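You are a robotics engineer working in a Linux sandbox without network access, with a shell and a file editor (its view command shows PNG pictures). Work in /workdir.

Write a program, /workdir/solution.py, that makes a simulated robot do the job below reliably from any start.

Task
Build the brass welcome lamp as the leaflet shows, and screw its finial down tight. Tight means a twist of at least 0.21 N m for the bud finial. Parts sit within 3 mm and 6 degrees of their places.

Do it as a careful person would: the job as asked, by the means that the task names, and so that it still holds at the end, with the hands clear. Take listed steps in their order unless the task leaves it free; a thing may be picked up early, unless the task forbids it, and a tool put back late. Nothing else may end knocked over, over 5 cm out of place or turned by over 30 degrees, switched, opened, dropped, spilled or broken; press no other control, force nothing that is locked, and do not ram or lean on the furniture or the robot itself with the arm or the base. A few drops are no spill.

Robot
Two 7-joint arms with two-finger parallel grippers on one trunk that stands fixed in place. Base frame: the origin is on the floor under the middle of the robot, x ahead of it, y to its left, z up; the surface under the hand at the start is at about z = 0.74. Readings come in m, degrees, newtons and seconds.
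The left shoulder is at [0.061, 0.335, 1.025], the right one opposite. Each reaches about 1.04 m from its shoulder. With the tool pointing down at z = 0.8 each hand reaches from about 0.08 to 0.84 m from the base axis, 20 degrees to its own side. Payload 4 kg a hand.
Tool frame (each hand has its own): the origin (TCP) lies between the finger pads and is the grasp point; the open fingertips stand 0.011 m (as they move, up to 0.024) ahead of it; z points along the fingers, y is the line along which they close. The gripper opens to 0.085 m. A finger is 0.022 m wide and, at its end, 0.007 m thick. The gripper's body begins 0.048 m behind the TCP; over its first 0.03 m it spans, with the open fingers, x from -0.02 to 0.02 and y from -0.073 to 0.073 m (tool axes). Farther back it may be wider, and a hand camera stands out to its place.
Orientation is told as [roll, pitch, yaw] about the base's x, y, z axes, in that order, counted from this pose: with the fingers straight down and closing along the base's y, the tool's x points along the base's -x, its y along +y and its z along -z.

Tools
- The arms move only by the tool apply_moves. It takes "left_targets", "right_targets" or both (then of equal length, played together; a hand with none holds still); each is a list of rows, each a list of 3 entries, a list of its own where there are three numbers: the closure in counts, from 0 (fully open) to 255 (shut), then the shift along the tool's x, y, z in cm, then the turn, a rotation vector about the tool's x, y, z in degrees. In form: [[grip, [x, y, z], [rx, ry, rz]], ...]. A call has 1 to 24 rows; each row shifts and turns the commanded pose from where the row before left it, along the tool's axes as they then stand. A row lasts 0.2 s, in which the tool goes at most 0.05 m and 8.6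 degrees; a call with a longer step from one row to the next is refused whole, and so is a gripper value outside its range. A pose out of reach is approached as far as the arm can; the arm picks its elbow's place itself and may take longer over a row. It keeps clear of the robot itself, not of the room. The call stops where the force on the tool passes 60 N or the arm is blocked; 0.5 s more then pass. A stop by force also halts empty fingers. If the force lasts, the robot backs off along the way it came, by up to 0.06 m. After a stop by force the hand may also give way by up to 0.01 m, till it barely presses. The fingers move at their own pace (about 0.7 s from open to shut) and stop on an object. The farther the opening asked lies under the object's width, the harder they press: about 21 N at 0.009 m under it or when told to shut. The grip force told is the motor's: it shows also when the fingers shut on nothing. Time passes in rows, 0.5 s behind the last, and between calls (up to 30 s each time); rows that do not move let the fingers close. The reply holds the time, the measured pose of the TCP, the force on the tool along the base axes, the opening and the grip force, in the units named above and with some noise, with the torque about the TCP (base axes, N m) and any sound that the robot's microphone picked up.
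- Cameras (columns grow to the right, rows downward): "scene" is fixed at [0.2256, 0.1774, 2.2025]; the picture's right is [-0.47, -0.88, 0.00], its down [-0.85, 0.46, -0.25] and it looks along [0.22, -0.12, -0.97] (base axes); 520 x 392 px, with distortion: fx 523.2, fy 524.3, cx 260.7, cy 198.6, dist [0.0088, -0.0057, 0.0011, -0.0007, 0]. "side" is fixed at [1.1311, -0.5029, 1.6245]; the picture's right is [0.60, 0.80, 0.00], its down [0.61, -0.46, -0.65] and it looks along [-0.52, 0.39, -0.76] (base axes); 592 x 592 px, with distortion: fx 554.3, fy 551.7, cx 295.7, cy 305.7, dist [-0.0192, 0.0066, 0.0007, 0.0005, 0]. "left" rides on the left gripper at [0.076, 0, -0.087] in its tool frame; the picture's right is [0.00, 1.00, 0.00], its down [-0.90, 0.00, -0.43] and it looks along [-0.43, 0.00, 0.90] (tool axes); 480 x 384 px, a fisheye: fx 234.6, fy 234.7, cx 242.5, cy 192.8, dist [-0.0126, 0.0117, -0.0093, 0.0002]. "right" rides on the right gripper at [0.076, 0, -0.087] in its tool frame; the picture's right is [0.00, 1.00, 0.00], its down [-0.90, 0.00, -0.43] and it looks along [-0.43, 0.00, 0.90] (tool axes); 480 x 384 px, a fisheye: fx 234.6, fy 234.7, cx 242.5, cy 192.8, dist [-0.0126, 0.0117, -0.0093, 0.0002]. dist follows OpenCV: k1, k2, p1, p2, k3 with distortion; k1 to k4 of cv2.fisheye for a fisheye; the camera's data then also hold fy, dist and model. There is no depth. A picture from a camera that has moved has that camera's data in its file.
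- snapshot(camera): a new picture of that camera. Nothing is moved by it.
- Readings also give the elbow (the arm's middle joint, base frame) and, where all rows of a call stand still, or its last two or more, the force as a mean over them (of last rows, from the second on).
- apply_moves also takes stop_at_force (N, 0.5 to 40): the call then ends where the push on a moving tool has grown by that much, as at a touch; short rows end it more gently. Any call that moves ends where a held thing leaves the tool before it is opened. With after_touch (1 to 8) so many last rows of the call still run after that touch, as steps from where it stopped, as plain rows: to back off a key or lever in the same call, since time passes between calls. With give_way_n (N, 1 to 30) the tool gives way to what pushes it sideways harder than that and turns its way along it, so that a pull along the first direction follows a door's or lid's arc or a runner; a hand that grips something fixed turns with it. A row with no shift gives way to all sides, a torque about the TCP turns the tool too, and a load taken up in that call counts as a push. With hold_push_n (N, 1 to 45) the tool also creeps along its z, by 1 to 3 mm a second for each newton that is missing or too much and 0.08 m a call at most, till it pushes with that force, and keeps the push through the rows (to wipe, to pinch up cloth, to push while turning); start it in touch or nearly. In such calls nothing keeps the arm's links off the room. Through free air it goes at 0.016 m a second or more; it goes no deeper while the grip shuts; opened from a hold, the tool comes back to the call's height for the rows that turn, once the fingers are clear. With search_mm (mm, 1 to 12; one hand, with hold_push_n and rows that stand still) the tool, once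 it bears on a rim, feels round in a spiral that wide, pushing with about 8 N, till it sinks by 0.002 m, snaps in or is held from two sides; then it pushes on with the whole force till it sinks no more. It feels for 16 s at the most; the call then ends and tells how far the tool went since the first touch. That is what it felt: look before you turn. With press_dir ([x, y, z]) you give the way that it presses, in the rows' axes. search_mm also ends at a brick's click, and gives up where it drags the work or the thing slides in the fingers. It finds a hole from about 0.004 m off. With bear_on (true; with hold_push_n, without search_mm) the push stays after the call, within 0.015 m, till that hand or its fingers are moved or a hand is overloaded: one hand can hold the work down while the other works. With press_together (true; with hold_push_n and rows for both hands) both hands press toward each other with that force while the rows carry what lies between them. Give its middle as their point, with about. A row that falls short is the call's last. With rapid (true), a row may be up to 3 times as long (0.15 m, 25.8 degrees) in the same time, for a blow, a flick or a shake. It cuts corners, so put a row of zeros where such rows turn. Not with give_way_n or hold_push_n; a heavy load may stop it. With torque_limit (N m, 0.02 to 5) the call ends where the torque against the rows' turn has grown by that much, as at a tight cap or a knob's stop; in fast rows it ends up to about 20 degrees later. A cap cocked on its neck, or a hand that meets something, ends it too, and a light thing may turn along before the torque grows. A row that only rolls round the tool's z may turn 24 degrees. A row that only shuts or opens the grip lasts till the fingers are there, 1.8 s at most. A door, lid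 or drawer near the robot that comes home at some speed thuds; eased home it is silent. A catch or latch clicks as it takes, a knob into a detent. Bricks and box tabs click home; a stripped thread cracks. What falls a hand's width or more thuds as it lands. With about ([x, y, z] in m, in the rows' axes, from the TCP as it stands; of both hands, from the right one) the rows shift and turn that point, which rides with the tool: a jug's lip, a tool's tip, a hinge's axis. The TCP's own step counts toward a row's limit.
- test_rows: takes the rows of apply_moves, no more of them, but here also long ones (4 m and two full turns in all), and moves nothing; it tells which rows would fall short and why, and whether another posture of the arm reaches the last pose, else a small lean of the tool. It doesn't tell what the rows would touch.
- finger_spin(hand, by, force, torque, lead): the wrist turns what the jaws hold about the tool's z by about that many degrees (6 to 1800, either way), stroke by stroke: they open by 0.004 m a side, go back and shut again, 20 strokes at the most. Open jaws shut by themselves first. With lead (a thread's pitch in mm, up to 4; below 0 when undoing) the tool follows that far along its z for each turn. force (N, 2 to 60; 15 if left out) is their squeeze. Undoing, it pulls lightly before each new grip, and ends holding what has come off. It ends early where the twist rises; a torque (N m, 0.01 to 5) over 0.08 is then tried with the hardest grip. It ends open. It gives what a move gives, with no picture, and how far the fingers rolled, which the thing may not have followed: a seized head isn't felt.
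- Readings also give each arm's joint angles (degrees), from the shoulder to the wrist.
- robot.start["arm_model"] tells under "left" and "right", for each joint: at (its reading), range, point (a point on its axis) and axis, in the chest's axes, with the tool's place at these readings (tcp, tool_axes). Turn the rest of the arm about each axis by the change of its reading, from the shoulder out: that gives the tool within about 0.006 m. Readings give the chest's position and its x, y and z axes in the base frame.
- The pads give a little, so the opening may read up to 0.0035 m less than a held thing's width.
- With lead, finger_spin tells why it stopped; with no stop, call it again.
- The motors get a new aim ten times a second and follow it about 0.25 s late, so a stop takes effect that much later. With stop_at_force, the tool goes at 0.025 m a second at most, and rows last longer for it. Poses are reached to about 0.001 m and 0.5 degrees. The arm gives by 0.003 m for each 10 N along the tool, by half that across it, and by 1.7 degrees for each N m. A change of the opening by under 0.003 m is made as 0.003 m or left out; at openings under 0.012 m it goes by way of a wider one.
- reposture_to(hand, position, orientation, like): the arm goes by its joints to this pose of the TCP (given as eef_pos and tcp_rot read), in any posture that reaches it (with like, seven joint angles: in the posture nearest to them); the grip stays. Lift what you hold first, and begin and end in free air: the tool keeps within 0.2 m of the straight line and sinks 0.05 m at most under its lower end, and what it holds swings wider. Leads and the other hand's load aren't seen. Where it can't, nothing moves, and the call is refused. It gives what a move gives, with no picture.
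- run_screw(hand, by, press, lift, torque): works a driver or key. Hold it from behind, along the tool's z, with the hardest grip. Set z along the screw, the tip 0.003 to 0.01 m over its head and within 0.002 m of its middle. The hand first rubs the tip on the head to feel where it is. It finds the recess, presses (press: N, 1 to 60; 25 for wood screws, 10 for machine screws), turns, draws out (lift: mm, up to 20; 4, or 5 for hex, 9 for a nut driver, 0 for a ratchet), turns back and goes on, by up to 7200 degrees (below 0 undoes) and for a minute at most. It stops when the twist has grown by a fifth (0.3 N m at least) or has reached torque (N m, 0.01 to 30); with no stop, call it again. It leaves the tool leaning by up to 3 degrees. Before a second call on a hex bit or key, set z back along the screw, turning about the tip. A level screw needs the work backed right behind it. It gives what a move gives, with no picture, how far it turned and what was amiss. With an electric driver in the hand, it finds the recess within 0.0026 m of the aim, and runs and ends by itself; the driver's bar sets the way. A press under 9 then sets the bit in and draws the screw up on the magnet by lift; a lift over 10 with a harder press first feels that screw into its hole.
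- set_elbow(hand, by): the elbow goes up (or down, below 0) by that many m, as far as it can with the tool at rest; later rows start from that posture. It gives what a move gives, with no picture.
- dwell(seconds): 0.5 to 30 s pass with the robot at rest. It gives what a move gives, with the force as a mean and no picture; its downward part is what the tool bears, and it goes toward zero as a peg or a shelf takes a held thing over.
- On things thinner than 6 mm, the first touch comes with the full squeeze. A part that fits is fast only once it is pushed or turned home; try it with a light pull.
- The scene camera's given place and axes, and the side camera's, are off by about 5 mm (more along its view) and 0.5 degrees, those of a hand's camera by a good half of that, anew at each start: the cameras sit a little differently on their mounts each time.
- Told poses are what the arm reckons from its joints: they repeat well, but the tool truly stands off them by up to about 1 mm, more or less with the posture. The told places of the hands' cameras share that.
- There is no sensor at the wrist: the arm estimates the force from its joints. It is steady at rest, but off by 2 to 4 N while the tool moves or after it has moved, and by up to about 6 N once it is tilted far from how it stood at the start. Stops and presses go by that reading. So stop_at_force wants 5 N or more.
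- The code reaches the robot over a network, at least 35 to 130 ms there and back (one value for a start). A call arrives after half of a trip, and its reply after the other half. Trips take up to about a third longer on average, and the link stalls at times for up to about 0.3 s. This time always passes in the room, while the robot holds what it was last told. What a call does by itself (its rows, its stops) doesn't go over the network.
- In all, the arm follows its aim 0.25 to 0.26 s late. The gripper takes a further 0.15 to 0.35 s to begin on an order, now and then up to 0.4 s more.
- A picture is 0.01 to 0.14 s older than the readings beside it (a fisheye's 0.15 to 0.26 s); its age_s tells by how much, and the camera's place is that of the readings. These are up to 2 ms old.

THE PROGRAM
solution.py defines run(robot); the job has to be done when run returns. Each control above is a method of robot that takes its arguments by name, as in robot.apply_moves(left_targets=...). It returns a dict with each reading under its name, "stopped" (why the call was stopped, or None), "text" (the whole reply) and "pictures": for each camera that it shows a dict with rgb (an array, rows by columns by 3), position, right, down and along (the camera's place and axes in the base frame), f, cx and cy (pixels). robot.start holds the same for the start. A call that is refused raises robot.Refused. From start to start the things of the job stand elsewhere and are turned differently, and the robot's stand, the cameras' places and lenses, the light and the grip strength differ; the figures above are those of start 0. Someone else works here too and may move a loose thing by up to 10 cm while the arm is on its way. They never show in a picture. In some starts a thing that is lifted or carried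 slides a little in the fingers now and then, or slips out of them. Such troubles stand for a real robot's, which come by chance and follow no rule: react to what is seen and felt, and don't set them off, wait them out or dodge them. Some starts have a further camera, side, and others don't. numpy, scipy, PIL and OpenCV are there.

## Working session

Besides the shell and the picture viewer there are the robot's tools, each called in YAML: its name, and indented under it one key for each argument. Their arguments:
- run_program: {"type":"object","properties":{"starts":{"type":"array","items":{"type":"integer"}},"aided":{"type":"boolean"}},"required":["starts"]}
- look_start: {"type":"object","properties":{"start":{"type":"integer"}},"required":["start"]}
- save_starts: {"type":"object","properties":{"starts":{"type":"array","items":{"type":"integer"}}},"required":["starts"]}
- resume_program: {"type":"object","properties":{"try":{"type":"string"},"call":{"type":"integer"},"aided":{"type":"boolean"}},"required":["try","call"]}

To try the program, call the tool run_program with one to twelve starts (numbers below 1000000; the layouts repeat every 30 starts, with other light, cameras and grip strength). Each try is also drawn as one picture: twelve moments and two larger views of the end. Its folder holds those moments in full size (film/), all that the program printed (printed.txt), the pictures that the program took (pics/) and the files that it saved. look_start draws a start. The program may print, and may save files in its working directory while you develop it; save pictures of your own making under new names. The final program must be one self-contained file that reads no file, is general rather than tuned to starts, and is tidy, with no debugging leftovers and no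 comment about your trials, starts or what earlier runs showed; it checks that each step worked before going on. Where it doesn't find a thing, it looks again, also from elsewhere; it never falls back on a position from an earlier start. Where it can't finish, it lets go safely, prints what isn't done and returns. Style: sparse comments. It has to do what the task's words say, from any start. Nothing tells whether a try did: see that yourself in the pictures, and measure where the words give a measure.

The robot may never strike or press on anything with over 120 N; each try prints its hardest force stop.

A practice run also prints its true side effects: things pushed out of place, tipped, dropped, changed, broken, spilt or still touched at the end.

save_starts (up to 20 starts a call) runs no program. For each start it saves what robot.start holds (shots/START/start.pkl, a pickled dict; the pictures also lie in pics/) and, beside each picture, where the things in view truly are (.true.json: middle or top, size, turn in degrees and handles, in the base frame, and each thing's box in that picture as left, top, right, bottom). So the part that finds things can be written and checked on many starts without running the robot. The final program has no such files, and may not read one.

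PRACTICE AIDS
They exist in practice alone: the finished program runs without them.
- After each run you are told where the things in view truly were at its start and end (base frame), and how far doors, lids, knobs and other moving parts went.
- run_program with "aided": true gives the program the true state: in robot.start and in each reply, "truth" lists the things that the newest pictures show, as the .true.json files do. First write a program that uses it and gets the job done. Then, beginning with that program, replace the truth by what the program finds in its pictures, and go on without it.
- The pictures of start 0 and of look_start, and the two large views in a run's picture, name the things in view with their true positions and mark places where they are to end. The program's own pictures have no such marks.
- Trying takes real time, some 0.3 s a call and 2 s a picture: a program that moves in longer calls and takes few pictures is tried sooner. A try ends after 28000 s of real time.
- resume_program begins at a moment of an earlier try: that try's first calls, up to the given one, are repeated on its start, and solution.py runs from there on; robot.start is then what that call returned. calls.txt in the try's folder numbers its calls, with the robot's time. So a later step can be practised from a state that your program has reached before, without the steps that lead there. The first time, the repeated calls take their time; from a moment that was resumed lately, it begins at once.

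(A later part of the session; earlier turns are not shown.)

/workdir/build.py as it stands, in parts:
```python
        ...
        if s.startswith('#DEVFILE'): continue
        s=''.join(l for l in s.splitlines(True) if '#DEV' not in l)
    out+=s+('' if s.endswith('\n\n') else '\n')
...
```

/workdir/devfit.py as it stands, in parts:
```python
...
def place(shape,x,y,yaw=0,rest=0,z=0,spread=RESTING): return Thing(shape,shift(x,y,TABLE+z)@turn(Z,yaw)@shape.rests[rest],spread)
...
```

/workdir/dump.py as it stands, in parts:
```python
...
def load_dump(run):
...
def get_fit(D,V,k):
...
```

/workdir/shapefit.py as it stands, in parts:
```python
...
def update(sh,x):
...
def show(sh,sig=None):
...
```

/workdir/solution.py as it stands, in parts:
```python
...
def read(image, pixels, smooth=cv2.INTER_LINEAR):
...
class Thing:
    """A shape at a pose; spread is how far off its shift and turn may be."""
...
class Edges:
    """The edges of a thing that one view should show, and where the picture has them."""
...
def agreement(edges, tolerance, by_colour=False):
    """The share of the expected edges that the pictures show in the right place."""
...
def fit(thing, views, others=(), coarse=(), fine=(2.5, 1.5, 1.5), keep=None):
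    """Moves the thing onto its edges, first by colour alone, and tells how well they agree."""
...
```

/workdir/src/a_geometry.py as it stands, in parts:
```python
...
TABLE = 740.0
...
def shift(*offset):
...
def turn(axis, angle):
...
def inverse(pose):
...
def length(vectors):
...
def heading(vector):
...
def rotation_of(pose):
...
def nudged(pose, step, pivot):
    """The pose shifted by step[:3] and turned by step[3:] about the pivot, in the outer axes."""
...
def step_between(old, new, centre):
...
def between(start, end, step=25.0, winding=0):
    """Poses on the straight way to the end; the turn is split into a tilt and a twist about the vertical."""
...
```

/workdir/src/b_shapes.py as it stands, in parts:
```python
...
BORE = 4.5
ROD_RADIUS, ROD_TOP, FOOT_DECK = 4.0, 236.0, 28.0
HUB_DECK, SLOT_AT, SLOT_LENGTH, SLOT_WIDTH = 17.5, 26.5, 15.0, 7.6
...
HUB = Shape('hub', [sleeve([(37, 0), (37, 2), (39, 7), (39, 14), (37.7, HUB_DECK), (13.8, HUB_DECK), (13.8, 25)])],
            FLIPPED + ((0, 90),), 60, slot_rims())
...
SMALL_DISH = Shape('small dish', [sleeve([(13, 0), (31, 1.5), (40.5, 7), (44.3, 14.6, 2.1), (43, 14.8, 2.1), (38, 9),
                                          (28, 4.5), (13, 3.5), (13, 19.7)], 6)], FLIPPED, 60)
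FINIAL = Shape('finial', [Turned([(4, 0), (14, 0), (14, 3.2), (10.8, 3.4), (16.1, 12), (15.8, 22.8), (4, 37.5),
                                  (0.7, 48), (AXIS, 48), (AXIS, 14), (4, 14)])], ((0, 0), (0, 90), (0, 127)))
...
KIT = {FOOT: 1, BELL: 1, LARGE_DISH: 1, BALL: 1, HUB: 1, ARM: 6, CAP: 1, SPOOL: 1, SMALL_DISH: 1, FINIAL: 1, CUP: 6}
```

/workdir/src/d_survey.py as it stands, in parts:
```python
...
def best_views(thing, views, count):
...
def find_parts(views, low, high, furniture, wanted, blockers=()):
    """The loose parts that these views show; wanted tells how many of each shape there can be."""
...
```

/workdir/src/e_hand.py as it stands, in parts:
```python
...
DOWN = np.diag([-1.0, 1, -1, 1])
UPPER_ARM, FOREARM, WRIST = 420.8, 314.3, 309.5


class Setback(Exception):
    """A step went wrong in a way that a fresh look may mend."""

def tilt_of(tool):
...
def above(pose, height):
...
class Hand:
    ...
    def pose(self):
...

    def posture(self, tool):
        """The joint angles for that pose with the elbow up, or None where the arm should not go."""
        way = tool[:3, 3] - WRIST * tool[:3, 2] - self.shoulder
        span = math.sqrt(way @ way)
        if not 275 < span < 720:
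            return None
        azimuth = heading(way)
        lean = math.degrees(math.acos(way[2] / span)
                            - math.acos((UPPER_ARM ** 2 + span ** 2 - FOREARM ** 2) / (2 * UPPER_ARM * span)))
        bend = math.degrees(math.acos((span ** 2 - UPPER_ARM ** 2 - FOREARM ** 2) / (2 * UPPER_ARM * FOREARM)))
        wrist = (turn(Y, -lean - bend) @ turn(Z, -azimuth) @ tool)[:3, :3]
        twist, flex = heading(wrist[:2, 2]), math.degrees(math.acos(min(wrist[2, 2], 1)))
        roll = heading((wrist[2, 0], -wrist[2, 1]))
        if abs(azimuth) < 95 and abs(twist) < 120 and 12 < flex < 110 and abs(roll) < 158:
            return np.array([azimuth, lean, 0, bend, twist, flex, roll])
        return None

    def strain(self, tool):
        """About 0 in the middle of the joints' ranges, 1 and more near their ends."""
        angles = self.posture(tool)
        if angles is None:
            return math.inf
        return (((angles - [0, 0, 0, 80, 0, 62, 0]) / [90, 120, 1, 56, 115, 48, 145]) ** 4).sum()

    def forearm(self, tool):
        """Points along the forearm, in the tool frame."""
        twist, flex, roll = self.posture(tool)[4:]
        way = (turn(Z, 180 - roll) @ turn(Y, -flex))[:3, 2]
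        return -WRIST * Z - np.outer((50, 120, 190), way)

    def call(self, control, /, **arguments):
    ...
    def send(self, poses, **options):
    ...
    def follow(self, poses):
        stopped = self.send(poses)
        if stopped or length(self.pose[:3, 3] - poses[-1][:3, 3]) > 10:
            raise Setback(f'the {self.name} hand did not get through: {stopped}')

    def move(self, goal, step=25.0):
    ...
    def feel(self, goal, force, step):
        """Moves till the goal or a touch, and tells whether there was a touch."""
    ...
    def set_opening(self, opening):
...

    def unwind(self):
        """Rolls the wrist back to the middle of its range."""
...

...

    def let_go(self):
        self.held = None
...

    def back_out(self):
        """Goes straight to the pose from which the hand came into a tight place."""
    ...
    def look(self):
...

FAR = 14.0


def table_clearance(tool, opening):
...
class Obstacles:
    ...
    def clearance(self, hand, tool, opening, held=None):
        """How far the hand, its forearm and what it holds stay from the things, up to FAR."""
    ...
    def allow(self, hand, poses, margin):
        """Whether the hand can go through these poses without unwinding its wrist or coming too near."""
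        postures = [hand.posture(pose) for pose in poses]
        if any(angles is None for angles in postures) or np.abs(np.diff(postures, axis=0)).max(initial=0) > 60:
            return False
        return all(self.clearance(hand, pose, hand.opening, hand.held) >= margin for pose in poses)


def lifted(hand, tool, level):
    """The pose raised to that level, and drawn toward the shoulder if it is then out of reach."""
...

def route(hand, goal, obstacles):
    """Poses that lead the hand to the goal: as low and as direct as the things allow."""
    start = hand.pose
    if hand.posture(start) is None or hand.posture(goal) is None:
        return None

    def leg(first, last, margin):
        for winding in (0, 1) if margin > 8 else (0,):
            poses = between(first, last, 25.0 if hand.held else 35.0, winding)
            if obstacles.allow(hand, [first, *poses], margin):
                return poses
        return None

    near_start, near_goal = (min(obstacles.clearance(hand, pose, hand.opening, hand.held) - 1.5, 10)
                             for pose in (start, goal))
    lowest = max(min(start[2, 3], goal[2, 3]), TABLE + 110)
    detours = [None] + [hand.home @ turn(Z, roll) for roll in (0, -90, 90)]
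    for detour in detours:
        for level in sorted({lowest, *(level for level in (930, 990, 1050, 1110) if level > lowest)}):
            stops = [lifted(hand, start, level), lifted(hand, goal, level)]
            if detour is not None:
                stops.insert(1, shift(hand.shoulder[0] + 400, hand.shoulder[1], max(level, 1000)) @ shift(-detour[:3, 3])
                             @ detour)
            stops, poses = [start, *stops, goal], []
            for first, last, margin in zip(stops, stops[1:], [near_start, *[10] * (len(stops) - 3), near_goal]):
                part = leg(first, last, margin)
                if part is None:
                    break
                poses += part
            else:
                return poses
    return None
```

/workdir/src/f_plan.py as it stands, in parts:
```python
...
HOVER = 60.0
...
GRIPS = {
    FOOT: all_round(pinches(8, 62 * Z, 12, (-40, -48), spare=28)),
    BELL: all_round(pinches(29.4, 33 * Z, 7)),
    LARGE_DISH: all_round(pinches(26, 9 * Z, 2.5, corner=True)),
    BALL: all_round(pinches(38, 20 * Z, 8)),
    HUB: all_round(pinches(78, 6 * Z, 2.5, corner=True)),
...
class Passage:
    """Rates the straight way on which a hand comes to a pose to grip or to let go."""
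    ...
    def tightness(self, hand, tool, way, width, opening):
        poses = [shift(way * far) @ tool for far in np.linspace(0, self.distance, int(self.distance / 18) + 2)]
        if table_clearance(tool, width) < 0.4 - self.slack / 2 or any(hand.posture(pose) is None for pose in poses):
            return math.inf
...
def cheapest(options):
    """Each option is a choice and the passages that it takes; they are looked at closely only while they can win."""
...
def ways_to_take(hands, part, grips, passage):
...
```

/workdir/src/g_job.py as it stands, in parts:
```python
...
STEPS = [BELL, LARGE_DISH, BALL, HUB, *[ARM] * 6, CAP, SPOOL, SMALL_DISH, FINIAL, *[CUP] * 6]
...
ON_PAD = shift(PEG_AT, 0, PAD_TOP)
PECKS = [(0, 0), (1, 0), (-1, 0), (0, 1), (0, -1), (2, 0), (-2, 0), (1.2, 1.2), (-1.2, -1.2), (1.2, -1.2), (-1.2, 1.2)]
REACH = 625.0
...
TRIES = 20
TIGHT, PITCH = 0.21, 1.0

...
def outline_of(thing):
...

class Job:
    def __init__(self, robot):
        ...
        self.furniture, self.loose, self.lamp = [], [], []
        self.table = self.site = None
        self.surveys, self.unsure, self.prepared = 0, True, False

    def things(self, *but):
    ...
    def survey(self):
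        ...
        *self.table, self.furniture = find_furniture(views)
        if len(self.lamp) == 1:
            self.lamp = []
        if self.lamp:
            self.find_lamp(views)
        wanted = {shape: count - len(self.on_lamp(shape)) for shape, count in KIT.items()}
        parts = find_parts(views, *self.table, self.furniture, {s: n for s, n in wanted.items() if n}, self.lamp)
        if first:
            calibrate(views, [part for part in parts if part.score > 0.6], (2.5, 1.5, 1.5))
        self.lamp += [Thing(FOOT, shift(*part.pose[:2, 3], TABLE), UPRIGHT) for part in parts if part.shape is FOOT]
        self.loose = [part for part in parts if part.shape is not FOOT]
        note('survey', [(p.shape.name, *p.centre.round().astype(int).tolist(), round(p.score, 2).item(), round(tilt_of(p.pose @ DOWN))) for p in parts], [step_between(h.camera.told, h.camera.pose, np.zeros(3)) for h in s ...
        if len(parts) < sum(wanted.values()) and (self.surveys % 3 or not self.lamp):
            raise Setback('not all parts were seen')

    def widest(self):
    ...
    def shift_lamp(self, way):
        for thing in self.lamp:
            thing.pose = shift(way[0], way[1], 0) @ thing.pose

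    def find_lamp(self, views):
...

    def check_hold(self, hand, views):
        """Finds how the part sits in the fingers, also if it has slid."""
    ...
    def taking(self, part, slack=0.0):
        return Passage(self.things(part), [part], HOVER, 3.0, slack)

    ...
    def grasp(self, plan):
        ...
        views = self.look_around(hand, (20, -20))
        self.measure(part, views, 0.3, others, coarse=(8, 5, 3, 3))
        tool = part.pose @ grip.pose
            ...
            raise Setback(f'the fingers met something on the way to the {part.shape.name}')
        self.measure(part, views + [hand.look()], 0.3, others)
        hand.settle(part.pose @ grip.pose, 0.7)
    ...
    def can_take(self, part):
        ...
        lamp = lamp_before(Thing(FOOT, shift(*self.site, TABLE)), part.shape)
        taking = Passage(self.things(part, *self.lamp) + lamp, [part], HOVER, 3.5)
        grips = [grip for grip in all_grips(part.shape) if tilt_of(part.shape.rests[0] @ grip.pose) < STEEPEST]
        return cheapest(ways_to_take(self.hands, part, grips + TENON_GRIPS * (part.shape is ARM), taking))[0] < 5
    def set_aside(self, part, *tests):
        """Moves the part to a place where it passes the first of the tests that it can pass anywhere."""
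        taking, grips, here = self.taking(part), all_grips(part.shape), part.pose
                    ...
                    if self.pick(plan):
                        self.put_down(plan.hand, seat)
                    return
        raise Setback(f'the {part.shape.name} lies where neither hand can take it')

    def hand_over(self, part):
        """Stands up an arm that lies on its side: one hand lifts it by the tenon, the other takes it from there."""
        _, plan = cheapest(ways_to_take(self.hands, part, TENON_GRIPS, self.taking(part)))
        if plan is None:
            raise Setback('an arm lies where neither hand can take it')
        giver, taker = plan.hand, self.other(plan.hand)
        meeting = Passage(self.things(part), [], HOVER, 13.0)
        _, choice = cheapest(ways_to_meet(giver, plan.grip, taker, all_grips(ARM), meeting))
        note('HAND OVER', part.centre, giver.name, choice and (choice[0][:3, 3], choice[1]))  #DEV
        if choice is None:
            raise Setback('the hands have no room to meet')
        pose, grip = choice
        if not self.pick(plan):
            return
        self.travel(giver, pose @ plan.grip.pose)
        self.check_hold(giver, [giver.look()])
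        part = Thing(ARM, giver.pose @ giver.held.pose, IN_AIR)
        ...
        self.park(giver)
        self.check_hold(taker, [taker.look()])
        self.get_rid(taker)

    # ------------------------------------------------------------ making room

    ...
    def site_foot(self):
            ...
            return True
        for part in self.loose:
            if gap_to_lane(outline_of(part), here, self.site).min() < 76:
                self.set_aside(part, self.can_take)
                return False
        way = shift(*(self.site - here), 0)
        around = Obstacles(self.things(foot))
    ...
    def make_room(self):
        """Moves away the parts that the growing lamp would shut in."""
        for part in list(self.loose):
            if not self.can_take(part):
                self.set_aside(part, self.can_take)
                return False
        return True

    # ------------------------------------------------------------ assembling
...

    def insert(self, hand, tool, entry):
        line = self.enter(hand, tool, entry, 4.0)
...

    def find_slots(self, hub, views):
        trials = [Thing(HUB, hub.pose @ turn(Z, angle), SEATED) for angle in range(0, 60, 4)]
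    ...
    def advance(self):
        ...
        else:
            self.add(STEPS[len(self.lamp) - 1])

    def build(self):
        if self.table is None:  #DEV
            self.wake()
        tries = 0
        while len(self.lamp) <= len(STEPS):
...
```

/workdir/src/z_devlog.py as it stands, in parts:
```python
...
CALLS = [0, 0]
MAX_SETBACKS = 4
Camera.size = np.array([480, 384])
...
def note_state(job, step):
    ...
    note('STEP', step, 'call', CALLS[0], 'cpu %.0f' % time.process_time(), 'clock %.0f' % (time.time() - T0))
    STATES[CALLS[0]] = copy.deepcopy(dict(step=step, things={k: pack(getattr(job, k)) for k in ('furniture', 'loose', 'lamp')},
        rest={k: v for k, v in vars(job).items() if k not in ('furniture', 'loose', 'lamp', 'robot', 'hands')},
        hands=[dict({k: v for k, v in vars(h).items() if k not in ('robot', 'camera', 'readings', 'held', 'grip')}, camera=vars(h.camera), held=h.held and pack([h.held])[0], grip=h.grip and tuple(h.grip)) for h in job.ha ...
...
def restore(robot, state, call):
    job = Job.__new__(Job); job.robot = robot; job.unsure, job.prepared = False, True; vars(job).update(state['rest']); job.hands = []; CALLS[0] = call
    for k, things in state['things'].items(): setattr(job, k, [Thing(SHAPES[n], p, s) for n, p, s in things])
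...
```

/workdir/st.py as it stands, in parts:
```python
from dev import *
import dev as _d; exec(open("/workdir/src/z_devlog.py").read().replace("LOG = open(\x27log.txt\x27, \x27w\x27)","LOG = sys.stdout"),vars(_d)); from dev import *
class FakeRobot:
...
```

```bash
cd /workdir && cat > t13.py <<'EOF'
import sys,glob,re,numpy as np,collections
R=collections.defaultdict(list); S=collections.defaultdict(list)
for d in sorted(g for a in sys.argv[1:] for g in glob.glob(f'/workdir/runs/{a}*')):
    L=[l for l in open(d+'/log.txt') if l.startswith('fit')]
    P=[re.match(r'fit \d+ (\S+) (.*) score (\S+)',l).groups() for l in L]
    for a,b in zip(P,P[1:]):
        if a[0]==b[0]=='grasp' and a[1]==b[1]: R[a[1]].append(round(float(b[2])/max(float(a[2]),0.01),2))
    for k,(t,n,s) in enumerate(P):
        if t=='check_hold' and k+1<len(P) and P[k+1][0]=='check_hold': continue
        S[t,n].append(float(s))
for k,v in R.items(): print(k,sorted(v)[:5],len(v))
for k,v in sorted(S.items()): print(k,sorted(v)[:4],'med %.2f'%np.median(v),len(v))
EOF
python3 t13.py 018 020
```

```text
finial [0.95, 0.97, 1.0, 1.0, 1.02] 9
oil cup [0.89, 0.93, 0.94, 0.95, 0.95] 26
ball sleeve [0.94, 0.95, 0.96, 0.97, 0.97] 7
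foot [0.92, 0.92, 0.94, 0.95, 0.95] 5
bell sleeve [0.65, 0.97, 1.0, 1.01, 1.04] 8
large dish [0.89, 0.94, 0.96, 0.96, 0.96] 5
hub [0.94, 0.98, 0.99, 0.99, 1.04] 7
arm [0.87, 0.96, 0.97, 0.97, 0.99] 40
hub cap [0.65, 0.9, 0.95, 0.99, 1.0] 6
spool sleeve [0.93, 0.98, 0.99, 0.99] 4
small dish [0.95, 0.98, 0.99] 3
('add', 'arm') [0.49, 0.52, 0.56, 0.61] med 0.75 22
('add', 'ball sleeve') [0.52, 0.58, 0.59, 0.65] med 0.59 5
('add', 'bell sleeve') [0.53, 0.63, 0.64, 0.64] med 0.64 5
('add', 'finial') [0.44, 0.6, 0.62, 0.63] med 0.61 4
('add', 'hub') [0.74, 0.75, 0.76, 0.78] med 0.76 5
('add', 'hub cap') [0.7, 0.73, 0.76] med 0.73 3
('add', 'large dish') [0.74, 0.76, 0.77, 0.78] med 0.77 5
('add', 'oil cup') [0.61, 0.65, 0.67, 0.67] med 0.74 23
('add', 'small dish') [0.66, 0.71, 0.73] med 0.71 3
('add', 'spool sleeve') [0.59, 0.71, 0.75] med 0.71 3
('aim', 'arm') [0.52, 0.53, 0.62, 0.67] med 0.76 23
('aim', 'foot') [0.5, 0.52, 0.58, 0.61] med 0.70 43
('aim', 'hub') [0.64, 0.66, 0.69, 0.69] med 0.76 23
('aim', 'large dish') [0.32, 0.34, 0.39, 0.39] med 0.78 69
('check_hold', 'arm') [0.53, 0.54, 0.55, 0.6] med 0.74 63
('check_hold', 'ball sleeve') [0.66, 0.7, 0.7, 0.71] med 0.77 12
('check_hold', 'bell sleeve') [0.74, 0.76, 0.76, 0.77] med 0.81 10
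('check_hold', 'finial') [0.64, 0.67, 0.7, 0.7] med 0.73 13
('check_hold', 'hub') [0.62, 0.62, 0.65, 0.69] med 0.71 10
('check_hold', 'hub cap') [0.8, 0.8, 0.8, 0.82] med 0.82 7
('check_hold', 'large dish') [0.61, 0.62, 0.65, 0.67] med 0.68 10
('check_hold', 'oil cup') [0.51, 0.54, 0.55, 0.56] med 0.66 49
('check_hold', 'small dish') [0.71, 0.72, 0.73, 0.73] med 0.73 6
('check_hold', 'spool sleeve') [0.71, 0.74, 0.74, 0.74] med 0.74 7
('grasp', 'arm') [0.55, 0.57, 0.59, 0.59] med 0.76 80
('grasp', 'ball sleeve') [0.63, 0.66, 0.71, 0.72] med 0.74 14
('grasp', 'bell sleeve') [0.04, 0.51, 0.67, 0.67] med 0.74 13
('grasp', 'finial') [0.59, 0.6, 0.61, 0.61] med 0.68 18
('grasp', 'foot') [0.58, 0.6, 0.6, 0.61] med 0.61 10
('grasp', 'hub') [0.29, 0.31, 0.51, 0.53] med 0.60 12
('grasp', 'hub cap') [0.45, 0.69, 0.73, 0.76] med 0.79 10
('grasp', 'large dish') [0.72, 0.72, 0.74, 0.74] med 0.77 10
('grasp', 'oil cup') [0.62, 0.63, 0.64, 0.64] med 0.69 52
('grasp', 'small dish') [0.76, 0.78, 0.79, 0.79] med 0.79 6
('grasp', 'spool sleeve') [0.71, 0.75, 0.76, 0.76] med 0.78 8
('put_down', 'arm') [0.77, 0.81, 0.81, 0.82] med 0.84 14
('put_down', 'ball sleeve') [0.69, 0.79] med 0.74 2
('put_down', 'finial') [0.53, 0.7, 0.74, 0.81] med 0.74 5
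('put_down', 'oil cup') [0.72] med 0.72 1
('put_down', 'spool sleeve') [0.79] med 0.79 1
('site_foot', 'foot') [0.61, 0.63, 0.64, 0.65] med 0.64 5
```

```bash
cd /workdir && grep -E "grasp hub |ADD hub " runs/020_start4/log.txt | cut -c1-150; python3 dump.py 020_start4 54 55:2
```

```text
ADD hub [391.7 592.  752.5] left [78.  85.3  0.5] cost 0.72 way [0. 0. 1.]
fit 54 grasp hub score 0.31 at [391.4 592.2 740. ] moved [-0.3  0.2  0.1  0.   0.  -1.7] doubt [0.37, 0.52, 0.35]
fit 55 grasp hub score 0.29 at [391.5 592.1 740. ] moved [ 0.  -0.1  0.   0.  -0.  -0.2] doubt [0.32, 0.45, 0.26]
ADD hub [445.2 524.8 752.7] left [78.  85.3  0.5] cost 0.74 way [0. 0. 1.]
fit 56 grasp hub score 0.51 at [446.2 524.4 740.2] moved [ 1.  -0.4 -0.   0.   0.   1.9] doubt [0.44, 0.28, 0.31]
fit 57 grasp hub score 0.53 at [446.  524.4 740. ] moved [-0.2 -0.  -0.2  0.   0.   1.3] doubt [0.37, 0.24, 0.19]
```

View /workdir/v/d.png

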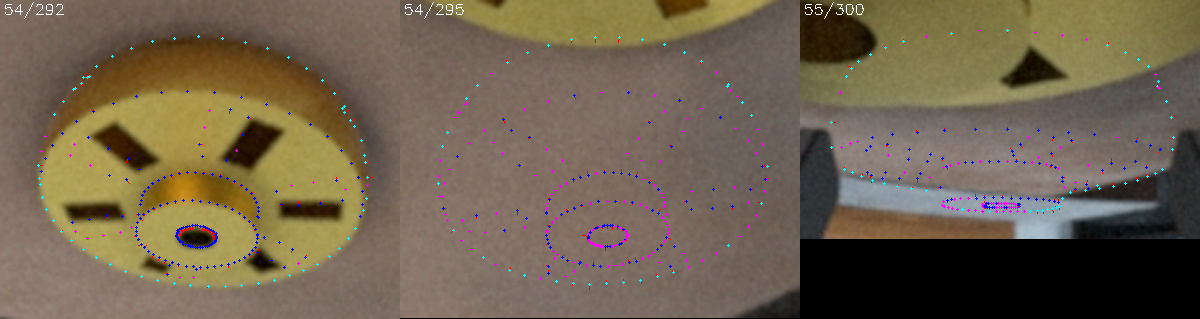

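```bash
cd /workdir && cat > t14.py <<'EOF'
from dump import *
import collections
S=collections.defaultdict(list)
for run in sorted(os.path.basename(r) for r in glob.glob('runs/020*')):
    D,C,V=load_dump(run)
    for k,f in enumerate(D['fits']):
        if f['tag']=='grasp':
            t,views,others=get_fit(D,V,k)
            S[f['shape'],len(views)].append(round(float(agreement([Edges(t,views[-1],others)],0.8)),2))
for k,v in sorted(S.items()): print(k,sorted(v)[:5],np.median(v))
EOF
python3 t14.py
```

```text
('arm', 2) [0.59, 0.63, 0.64, 0.67, 0.68] 0.72
('arm', 3) [0.41, 0.61, 0.63, 0.63, 0.63] 0.82
('ball sleeve', 2) [0.63, 0.71, 0.72, 0.73, 0.78] 0.73
('ball sleeve', 3) [0.49, 0.61, 0.61, 0.65, 0.7] 0.65
('bell sleeve', 2) [0.03, 0.64, 0.68, 0.72, 0.76] 0.72
('bell sleeve', 3) [0.0, 0.62, 0.69, 0.74, 0.79] 0.715
('finial', 2) [0.58, 0.59, 0.61, 0.64, 0.67] 0.64
('finial', 3) [0.52, 0.64, 0.67, 0.67, 0.69] 0.67
('foot', 2) [0.6, 0.61, 0.62, 0.63, 0.65] 0.62
('foot', 3) [0.51, 0.52, 0.52, 0.53, 0.55] 0.52
('hub', 2) [0.04, 0.55, 0.58, 0.6, 0.71] 0.59
('hub', 3) [0.2, 0.51, 0.53, 0.65, 0.67] 0.5900000000000001
('hub cap', 2) [0.63, 0.79, 0.79, 0.79, 0.8] 0.79
('hub cap', 3) [0.03, 0.56, 0.61, 0.71, 0.74] 0.61
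('large dish', 2) [0.74, 0.76, 0.76, 0.78, 0.81] 0.76
('large dish', 3) [0.53, 0.6, 0.63, 0.65, 0.69] 0.63
('oil cup', 2) [0.58, 0.62, 0.62, 0.65, 0.67] 0.72
('oil cup', 3) [0.55, 0.58, 0.6, 0.6, 0.61] 0.665
('small dish', 2) [0.78, 0.79, 0.81] 0.79
('small dish', 3) [0.68, 0.73, 0.74] 0.73
('spool sleeve', 2) [0.73, 0.74, 0.8, 0.82] 0.77
('spool sleeve', 3) [0.65, 0.74, 0.76, 0.8] 0.75
```

```bash
cd /workdir && cp -r src v/src_ctx4 && python3 - <<'EOF'
p='src/e_hand.py'; s=open(p).read()
def rep(old,new,count=1):
    global s
    assert s.count(old)>=1,old
    s=s.replace(old,new)
rep('''UPPER_ARM, FOREARM, WRIST = 420.8, 314.3, 309.5
''','''UPPER_ARM, FOREARM, WRIST = 420.8, 314.3, 309.5
MID_RANGE = np.array([0, 0, 0, 81.2, 0, 61, 0])
HALF_RANGE = np.array([95, 180, 1, 57.7, 120, 49, 158])
LEVERS = np.array([13, 13, 0, 10, 5.5, 5.5, 2.5])
''')
old=s[s.index("    def posture(self, tool):"):s.index("    def forearm(self, tool):")]
rep(old,'''    def posture(self, tool):
        """The joint angles for that pose with the elbow up."""
        way = tool[:3, 3] - WRIST * tool[:3, 2] - self.shoulder
        azimuth, span = heading(way), min(max(math.sqrt(way @ way), 110), 735)
        lean = math.degrees(math.atan2(math.hypot(way[0], way[1]), way[2])
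                            - math.acos((UPPER_ARM ** 2 + span ** 2 - FOREARM ** 2) / (2 * UPPER_ARM * span)))
        bend = math.degrees(math.acos((span ** 2 - UPPER_ARM ** 2 - FOREARM ** 2) / (2 * UPPER_ARM * FOREARM)))
        wrist = (turn(Y, -lean - bend) @ turn(Z, -azimuth) @ tool)[:3, :3]
        flex = math.degrees(math.acos(min(wrist[2, 2], 1)))
        return np.array([azimuth, lean, 0, bend, heading(wrist[:2, 2]), flex, heading((wrist[2, 0], -wrist[2, 1]))])

    def tool_at(self, angles):
        azimuth, lean, _, bend, twist, flex, roll = angles
        elbow = shift(self.shoulder) @ turn(Z, azimuth) @ turn(Y, lean) @ shift(UPPER_ARM * Z) @ turn(Y, bend)
        return elbow @ shift(FOREARM * Z) @ turn(Z, twist) @ turn(Y, flex) @ turn(Z, roll - 180) @ shift(WRIST * Z)

    def strain(self, tool):
        """About 0 in the middle of the joints' ranges, 1 and more near their ends, infinite beyond."""
        if length(tool[:3, 3] - WRIST * tool[:3, 2] - self.shoulder) > 721:
            return math.inf
        angles = self.posture(tool)
        if (np.abs(angles - MID_RANGE) > HALF_RANGE).any():
            return math.inf
        return (((angles - MID_RANGE) / (0.95 * HALF_RANGE)) ** 4).sum()

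    def reaches(self, poses):
        return all(self.strain(pose) < math.inf for pose in poses)

''')
rep('''        stopped = self.send(poses)
        if stopped or''','''        stopped = self.send(poses)
        if not stopped and 5 < length(self.pose[:3, 3] - poses[-1][:3, 3]) < 30:
            stopped = self.send(between(self.pose, poses[-1], 8.0))
        if stopped or''')
old=s[s.index("    def unwind(self):"):s.index("    def let_go(self):")]
rep(old,'''    def spin(self, angle, torque):
        """Screws what lies between the fingers down by that angle, and tells whether the twist stopped it."""
        stopped = self.call('finger_spin', hand=self.name, by=angle, force=20, torque=torque, lead=PITCH)
        self.asked = self.opening
        return 'twist' in (stopped or '')

''')
rep('''        postures = [hand.posture(pose) for pose in poses]
        if any(angles is None for angles in postures) or np.abs(np.diff(postures, axis=0)).max(initial=0) > 60:
            return False
''','''        if not hand.reaches(poses) or np.abs(np.diff([*map(hand.posture, poses)], axis=0)).max(initial=0) > 60:
            return False
''')
old=s[s.index("def route("):]
rep(old,'''def route(hand, goal, obstacles):
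    """Poses that lead the hand to the goal, as low and as direct as the things allow, or None."""
    start = hand.pose
    if not hand.reaches([goal]):
        return None

    def leg(first, last, margin):
        for winding in (0, 1) if margin > 8 else (0,):
            poses = between(first, last, 25.0 if hand.held else 35.0, winding)
            if obstacles.allow(hand, [first, *poses], margin):
                return poses
        return None

    margins = [min(obstacles.clearance(hand, pose, hand.opening, hand.held) - 1.5, 10) for pose in (start, goal)]
    lowest = max(min(start[2, 3], goal[2, 3]), CRUISE)
    for level in sorted({lowest, *(level for level in (930, 990, 1050, 1110) if level > lowest)}):
        stops, poses = [start, lifted(hand, start, level), lifted(hand, goal, level), goal], []
        for first, last, margin in zip(stops, stops[1:], (margins[0], 10, margins[1])):
            part = leg(first, last, margin)
            if part is None:
                break
            poses += part
        else:
            return poses

    def free(pose):
        far = [length(pose[:3, 3] - end[:3, 3]) for end in (start, goal)]
        margin = min(10, margins[0] + 0.08 * far[0], margins[1] + 0.08 * far[1])
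        floor = min(CRUISE, start[2, 3] + 0.3 * far[0], goal[2, 3] + 0.3 * far[1]) - 2
        inside = pose[2, 3] > floor and pose[0, 3] > 280 and tilt_of(pose) < 70
        return inside and obstacles.clearance(hand, pose, hand.opening, hand.held) >= margin

    return wander(hand, start, goal, free)


def wander(hand, start, goal, free):
    """A way of free poses, found by growing a tree of random steps from each end till the two meet."""

    def leg(first, last):
        count = int(np.abs(last - first) @ LEVERS / 20) + 1
        poses = [hand.tool_at(angles) for angles in np.linspace(first, last, count + 1)[1:]]
        return poses if all(free(pose) for first in (2, 0, 1, 3) for pose in poses[first::4]) else None

    random = np.random.default_rng(0)
    trees = [[(hand.posture(pose), [pose])] for pose in (start, goal)]
    for attempt in range(800):
        tree, far_tree = trees[attempt % 2], trees[1 - attempt % 2]
        angles, poses = tree[int(len(tree) * random.random() ** 2)]
        aim = nudged(poses[-1], random.normal((0, 0, 35, 0, 0, 0), (45, 45, 35, 12, 12, 15)), poses[-1][:3, 3])
        step = hand.reaches([aim]) and leg(angles, hand.posture(aim))
        if step:
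            tree.append((hand.posture(aim), poses + step))
            far_angles, far_poses = min(far_tree, key=lambda node: np.abs(node[0] - tree[-1][0]) @ LEVERS)
            link = leg(tree[-1][0], far_angles)
            if link:
                poses = poses + step + link + far_poses[-2::-1]
                return (poses[::-1] if attempt % 2 else poses)[1:]
    return None
''')
rep("FAR = 14.0\n","FAR = 14.0\nCRUISE = TABLE + 110\n")
open(p,'w').write(s)
p='src/f_plan.py'; s=open(p).read()
rep("any(hand.posture(pose) is None for pose in poses)","not hand.reaches(poses)")
open(p,'w').write(s)
p='src/z_devlog.py'; s=open(p).read()
rep("MAX_SETBACKS = 4","MAX_SETBACKS = 7")
open(p,'w').write(s)
EOF
cat >> t8.py <<'EOF'
    if r:
        P=np.array([p[:3,3] for p in [hand.pose]+r]); print('   path %.0f'%length(np.diff(P,axis=0)).sum(),'maxstep %.1f'%length(np.diff(P,axis=0)).max(),'rot %.1f'%max(length(rotation_of(b@inverse(a))) for a,b in zip([hand.pose]+r,r)),'minclear %.1f'%min(ob.clearance(hand,p,hand.opening,hand.held) for p in r), np.abs(r[-1]-goal).max(), np.abs(hand.tool_at(hand.posture(goal))-goal).max(), P[:,2].max())
EOF
python3 t8.py
```

```text
020_start3 421 [-24.  36.   0. 100.  23.  40.  95.] [32. 54.  0. 42. -0. 85. -9.] clear 14.0 8.845903396606445 153 0.3841228485107422 [615.   12.9 934.9] 0.06197505851824664
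   path 655 maxstep 10.1 rot 2.1 minclear 8.8 0.0 1.1368683772161603e-13 1025.3302353772772
020_start6 409 [-22.  35.   0. 104.  -7.  57. -17.] [37. 55.  0. 38. -0. 87. -7.] clear 14.0 8.678277015686035 140 0.3553614616394043 [583.9  70.  933.9] 0.23716775624099748
   path 777 maxstep 9.7 rot 2.0 minclear 8.7 0.0 1.1368683772161603e-13 1024.2923244476592
020_start5 943 [-49.  63.   0.  44.  17.  61. -56.] [-17.  36.   0.  77. -21.  58.  68.] clear 11.149927723257534 14.0 164 0.29845142364501953 [600.4  70.8 952.3] 20.743468219773366
   path 713 maxstep 9.4 rot 1.5 minclear 13.6 0.0 3.410605131648481e-13 1166.1335660666925
020_start2 833 [ 58.  55.   0.  62. -33.  74. -64.] [ 49.  37.   0.  61. -32.  77. -95.] clear 9.5839830043066 14.0 161 0.2450242042541504 [ 574.5   14.6 1048.3] 32.000192098481584
   path 492 maxstep 7.3 rot 1.0 minclear 10.0 0.0 2.2737367544323206e-13 1103.1795911448044
020_start2 1405 [-59.  53.   0.  72.  34.  67.  59.] [-10.  47.   0.  60. -33.  70. -89.] clear 14.0 14.0 293 0.9948961734771729 [659.9  59.8 953.4] 31.737269994978984
   path 926 maxstep 5.4 rot 2.4 minclear 14.0 0.0 1.4779288903810084e-12 1109.2524028863197
```

```bash
cd /workdir && python3 - <<'EOF'
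def rep(old,new):
    global s
    assert s.count(old)==1,(s.count(old),old)
    s=s.replace(old,new)
p='src/e_hand.py'; s=open(p).read()
rep("5.5, 5.5, 2.5])","5.5, 5.5, 5])")
rep('''                return (poses[::-1] if attempt % 2 else poses)[1:]
''','''                poses = poses[::-1] if attempt % 2 else poses
                return poses[2:-1:2] + [goal]
''')
rep("        return poses if all(free(pose) for first in (2, 0, 1, 3) for pose in poses[first::4]) else None","        return poses if all(free(pose) for phase in (2, 0, 1, 3) for pose in poses[phase::4]) else None")
rep("TABLE + 110\n","TABLE + 110\n")
open(p,'w').write(s)

p='src/g_job.py'; s=open(p).read()
rep("PECKS = [(0, 0), (1, 0), (-1, 0), (0, 1), (0, -1), (2, 0), (-2, 0), (1.2, 1.2), (-1.2, -1.2), (1.2, -1.2), (-1.2, 1.2)]",
    "PECKS = [(-0.2, 0), (-1.1, 0), (0.8, 0), (0, 1), (0, -1), (-2, 0), (1.8, 0), (-1.2, 1), (-1.2, -1), (1, 1), (1, -1)]")
rep('''        self.table = self.site = None
        self.surveys, self.unsure, self.prepared = 0, True, False
''','''        self.table = self.site = self.pending = None
        self.surveys, self.boldness = 0, 0.0
        self.unsure, self.prepared, self.tight = True, False, False
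''')
rep('''        if self.lamp:
            self.find_lamp(views)
        wanted = {shape: count - len(self.on_lamp(shape)) for shape, count in KIT.items()}
        parts = find_parts(views, *self.table, self.furniture, {s: n for s, n in wanted.items() if n}, self.lamp)
''','''        if self.lamp:
            self.find_lamp(views)
        wanted = {shape: count - len(self.on_lamp(shape)) for shape, count in KIT.items()}
        parts = find_parts(views, *self.table, self.furniture, {s: n for s, n in wanted.items() if n}, self.lamp)
        if self.pending and sum(part.shape is self.pending.shape for part in parts) < wanted[self.pending.shape]:
            if fit(self.pending, best_views(self.pending, views, 6), self.lamp) > 0.3:
                self.lamp.append(self.pending)
                wanted[self.pending.shape] -= 1
                self.pending = None
        else:
            self.pending = None
''')
rep('''        if len(self.lamp) == 1:
            self.lamp = []
''','''        if len(self.lamp) == 1 and not self.pending:
            self.lamp = []
''')
rep('''        for thing in self.lamp:
            thing.pose = shift(way[0], way[1], 0) @ thing.pose
''','''        for thing in self.lamp + [self.pending] * bool(self.pending):
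            thing.pose = shift(way[0], way[1], 0) @ thing.pose
''')
rep('''    def check_hold(self, hand, views):''','''    def confirm(self, part, views, others, **options):
        """Measures a loose part, which the newest picture must still show."""
        self.measure(part, views, 0.3, others, **options)
        if agreement([Edges(part, views[-1], others)], 0.8) < 0.27:
            raise Setback(f'the {part.shape.name} has moved')

    def check_hold(self, hand, views):''')
rep("        return Passage(self.things(part), [part], HOVER, 3.0, slack)","        return Passage(self.things(part), [part], HOVER, 3.0 - self.boldness, slack)")
rep("        self.measure(part, views, 0.3, others, coarse=(8, 5, 3, 3))","        self.confirm(part, views, others, coarse=(8, 5, 3, 3))")
rep("        self.measure(part, views + [hand.look()], 0.3, others)","        self.confirm(part, views + [hand.look()], others)")
rep('''        taking = Passage(self.things(part, *self.lamp) + lamp, [part], HOVER, 3.5)
''','''        gone = [other for other in self.loose if STEPS.index(other.shape) < STEPS.index(part.shape)]
        taking = Passage(self.things(part, *self.lamp, *gone) + lamp, [part], HOVER, 3.5)
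''')
rep('''        """Moves the part to a place where it passes the first of the tests that it can pass anywhere."""''',
    '''        """Moves the part to a place where it passes the first test that it can pass anywhere; False if it can't."""''')
rep('''                        self.put_down(plan.hand, seat)
                    return
        raise Setback(f'the {part.shape.name} lies where neither hand can take it')
''','''                        self.put_down(plan.hand, seat)
                    return True
        return False

    def unblock(self, parts):
        """Moves one of these parts to a better place, or else a neighbour that hems it in."""
        if any(self.set_aside(part, self.can_add, self.can_take) for part in parts):
            return

        def gap(other):
            return min(length(other.centre - part.centre) for part in parts) - other.shape.radius

        def out_of_the_way(other):
            return gap(other) > 130 and self.can_take(other)

        neighbours = sorted((other for other in self.loose if other not in parts and gap(other) < 70), key=gap)
        if not any(self.set_aside(other, out_of_the_way) for other in neighbours):
            self.boldness = min(self.boldness + 1.5, 4.5)
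            raise Setback(f'the {parts[0].shape.name} lies where neither hand can take it')
''')
rep('''        if plan is None:
            raise Setback('an arm lies where neither hand can take it')
''','''        if plan is None:
            return False
''')
rep('''        if choice is None:
            raise Setback('the hands have no room to meet')
        pose, grip = choice
        if not self.pick(plan):
            return
''','''        if choice is None:
            return False
        pose, grip = choice
        if not self.pick(plan):
            return True
''')
rep('''        self.check_hold(taker, [taker.look()])
        self.get_rid(taker)
''','''        self.check_hold(taker, [taker.look()])
        self.get_rid(taker)
        return True
''')
rep('''        for part in self.loose:
            if gap_to_lane(outline_of(part), here, self.site).min() < 76:
                self.set_aside(part, self.can_take)
                return False
''','''        blocking = [part for part in self.loose if gap_to_lane(outline_of(part), here, self.site).min() < 76]
        if any(self.set_aside(part, self.can_take) for part in blocking):
            return False
''')
rep('''        for part in list(self.loose):
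            if not self.can_take(part):
                self.set_aside(part, self.can_take)
                return False
        return True
''','''        return not any(not self.can_take(part) and self.set_aside(part, self.can_take) for part in list(self.loose))
''')
old=s[s.index("    def insert(self, hand, tool, entry):"):s.index("    def find_slots(")]
rep(old,'''    def press_home(self, hand, line):
        for _ in range(4):
            if hand.pose[2, 3] - line[2, 3] > 6:
                hand.feel(above(line, 4), 9, 5.0)
        for force in (6, 9, 12):
            hand.feel(above(line, -2.5), force, 0.7)
            note('seated', hand.pose[:3, 3] - line[:3, 3])  #DEV
            if hand.pose[2, 3] - line[2, 3] < 1.5:
                break
        if hand.pose[2, 3] - line[2, 3] > 5:
            raise Setback(f'the {hand.held.shape.name} is stuck')

    def screw_down(self, hand, seated):
        """Turns the finial till the twist stops it, following it no lower than its seat."""
        hand.held = None
        for _ in range(8):
            if hand.spin(540, 1.2 * TIGHT):
                return
            hand.move(above(hand.pose, max(seated - hand.pose[2, 3], 0)))
        raise Setback('the finial turns without coming tight')

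    def tighten(self):
        finial = self.on_lamp(FINIAL)[0]
        _, plan = cheapest(ways_to_take(self.hands, finial, GRIPS[FINIAL], self.taking(finial)))
        if plan is None or not self.grasp(plan):
            raise Setback('neither hand gets at the finial')
        hand = plan.hand
        self.screw_down(hand, hand.pose[2, 3] - (finial.pose[2, 3] - TABLE - LEVEL[FINIAL]))
        hand.spin(40, 2 * TIGHT)
        tight = hand.spin(20, 1.3 * TIGHT)
        views = self.withdraw(hand)
        self.measure(finial, views, 0.25)
        note('TIGHT', tight, finial.pose[2, 3] - TABLE - LEVEL[FINIAL])  #DEV
        self.tight = tight and finial.pose[2, 3] - TABLE - LEVEL[FINIAL] < 2.5

    def withdraw(self, hand):
        """Lets go and rises from the lamp, with two looks at it."""
        hand.let_go()
        hand.way_out = above(hand.pose, hand.way_out[2, 3] - hand.pose[2, 3])
        hand.move(above(hand.pose, 40), 8.0)
        views = [hand.look()]
        hand.back_out()
        return views + [hand.look()]

    def reseat(self, hand, grip, part, goal):
        """Takes hold of a part that sits badly, and presses it into its place."""
        hand.grip, hand.way_out = grip, hand.pose
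        hand.move(above(part.pose @ grip.pose, hand.pose[2, 3] - (part.pose @ grip.pose)[2, 3]))
        if not hand.feel(part.pose @ grip.pose, 6, 3.0):
            hand.set_opening(grip.width - 12)
            hand.held = Thing(part.shape, inverse(grip.pose), GRIPPED)
            hand.move(above(goal @ grip.pose, max(part.pose[2, 3] - goal[2, 3], 0) + 1.5), 2.0)
            self.press_home(hand, goal @ grip.pose)

    def add(self, shape):
        parts = [part for part in self.loose if part.shape is shape]
        if not parts:
            raise Setback(f'no {shape.name} is in sight')
        cost, plan, seat = self.best_plan(parts)
        if plan is None:
            return self.unblock(parts)
        hand = plan.hand
        note('ADD', shape.name, plan.part.centre, hand.name, np.array(plan.grip[1:]), 'cost %.2f' % cost, 'way', plan.way)  #DEV
        if not self.pick(plan):
            return
        number = self.bring(hand, seat)
        self.aim(hand, seat)
        part = self.pending = Thing(shape, self.goals(seat)[number], SEATED)
        grip = plan.grip._replace(pose=inverse(hand.held.pose))
        tool = part.pose @ grip.pose
        hand.way_out = above(tool, max(seat.entry + 14, 60))
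        if shape is FINIAL:
            self.enter(hand, tool, seat.entry, 2.5)
            self.screw_down(hand, tool[2, 3])
        else:
            self.press_home(hand, self.enter(hand, tool, seat.entry, 4.0))
        views = self.withdraw(hand)
        if shape is HUB:
            self.find_slots(part, views)
        goal = part.pose
        self.measure(part, views, 0.25, fine=(4, 2.5, 1.5, 1.5))
        note('PLACED', shape.name, step_between(goal, part.pose, shape.centre))  #DEV
        for _ in range(2):
            if shape is not FINIAL and not sits_well(part, goal):
                self.reseat(hand, grip, part, goal)
                self.measure(part, self.withdraw(hand), 0.25, fine=(4, 2.5, 1.5, 1.5))
                note('RESEATED', shape.name, step_between(goal, part.pose, shape.centre))  #DEV
        self.lamp.append(part)
        self.pending, self.boldness = None, 0.0

''')
rep('''class Job:''','''def sits_well(part, goal):
    error = np.abs(step_between(goal, part.pose, part.shape.centre))
    return error[2] < 2.2 and length(error[3:5]) < 4 and (error[5] < 3.5 or part.shape is not SMALL_DISH)


class Job:''')
rep('''        else:
            self.add(STEPS[len(self.lamp) - 1])
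''','''        elif self.on_lamp(FINIAL) and not self.tight:
            self.tighten()
        else:
            self.add(STEPS[len(self.lamp) - 1])
''')
rep('''        if self.table is None:  #DEV
            self.wake()
''','''        if self.table is None: self.wake()  #DEV
        #FINAL self.wake()
''')
rep("TIGHT, PITCH = 0.21, 1.0","TIGHT = 0.21")
open(p,'w').write(s)
p='src/b_shapes.py'; s=open(p).read()
rep("ROD_RADIUS, ROD_TOP, FOOT_DECK = 4.0, 236.0, 28.0","ROD_RADIUS, ROD_TOP, PITCH, FOOT_DECK = 4.0, 236.0, 1.0, 28.0")
open(p,'w').write(s)
p='build.py'; s=open(p).read()
rep("        s=''.join(l for l in s.splitlines(True) if '#DEV' not in l)","        s=''.join(l.replace('#FINAL ','') for l in s.splitlines(True) if '#DEV' not in l)")
open(p,'w').write(s)
p='src/z_devlog.py'; s=open(p).read()
rep("job.unsure, job.prepared = False, True; vars(job).update(state['rest']);","job.unsure, job.prepared, job.tight, job.boldness = False, True, False, 0.0; vars(job).update(state['rest']); job.pending = state.get('pending') and Thing(SHAPES[state['pending'][0]], *state['pending'][1:]);")
rep("dict(step=step, things","dict(step=step, pending=job.pending and pack([job.pending])[0], things")
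rep("'robot', 'hands')","'robot', 'hands', 'pending')")
open(p,'w').write(s)
EOF
python3 t8.py; python3 build.py
```

```text
020_start3 421 [-24.  36.   0. 100.  23.  40.  95.] [32. 54.  0. 42. -0. 85. -9.] clear 14.0 8.845903396606445 83 0.40401530265808105 [615.   12.9 934.9] 0.06197505851824664
   path 650 maxstep 17.7 rot 3.7 minclear 8.8 0.0 1.1368683772161603e-13 1022.2793494699547
020_start6 409 [-22.  35.   0. 104.  -7.  57. -17.] [37. 55.  0. 38. -0. 87. -7.] clear 14.0 8.678277015686035 78 0.3984794616699219 [583.9  70.  933.9] 0.23716775624099748
   path 776 maxstep 17.1 rot 3.5 minclear 8.7 0.0 1.1368683772161603e-13 1024.2923244476592
020_start5 943 [-49.  63.   0.  44.  17.  61. -56.] [-17.  36.   0.  77. -21.  58.  68.] clear 11.149927723257534 14.0 143 0.4174623489379883 [600.4  70.8 952.3] 20.743468219773366
   path 802 maxstep 13.6 rot 3.1 minclear 13.9 0.0 3.410605131648481e-13 1192.5843407257644
020_start2 833 [ 58.  55.   0.  62. -33.  74. -64.] [ 49.  37.   0.  61. -32.  77. -95.] clear 9.5839830043066 14.0 85 0.2785043716430664 [ 574.5   14.6 1048.3] 32.000192098481584
   path 489 maxstep 14.2 rot 1.9 minclear 10.5 0.0 2.2737367544323206e-13 1103.1793576314326
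020_start2 1405 [-59.  53.   0.  72.  34.  67.  59.] [-10.  47.   0.  60. -33.  70. -89.] clear 14.0 14.0 162 1.097191572189331 [659.9  59.8 953.4] 31.737269994978984
   path 926 maxstep 9.0 rot 4.1 minclear 14.0 0.0 1.4779288903810084e-12 1109.2524028863197
1981 lines
```

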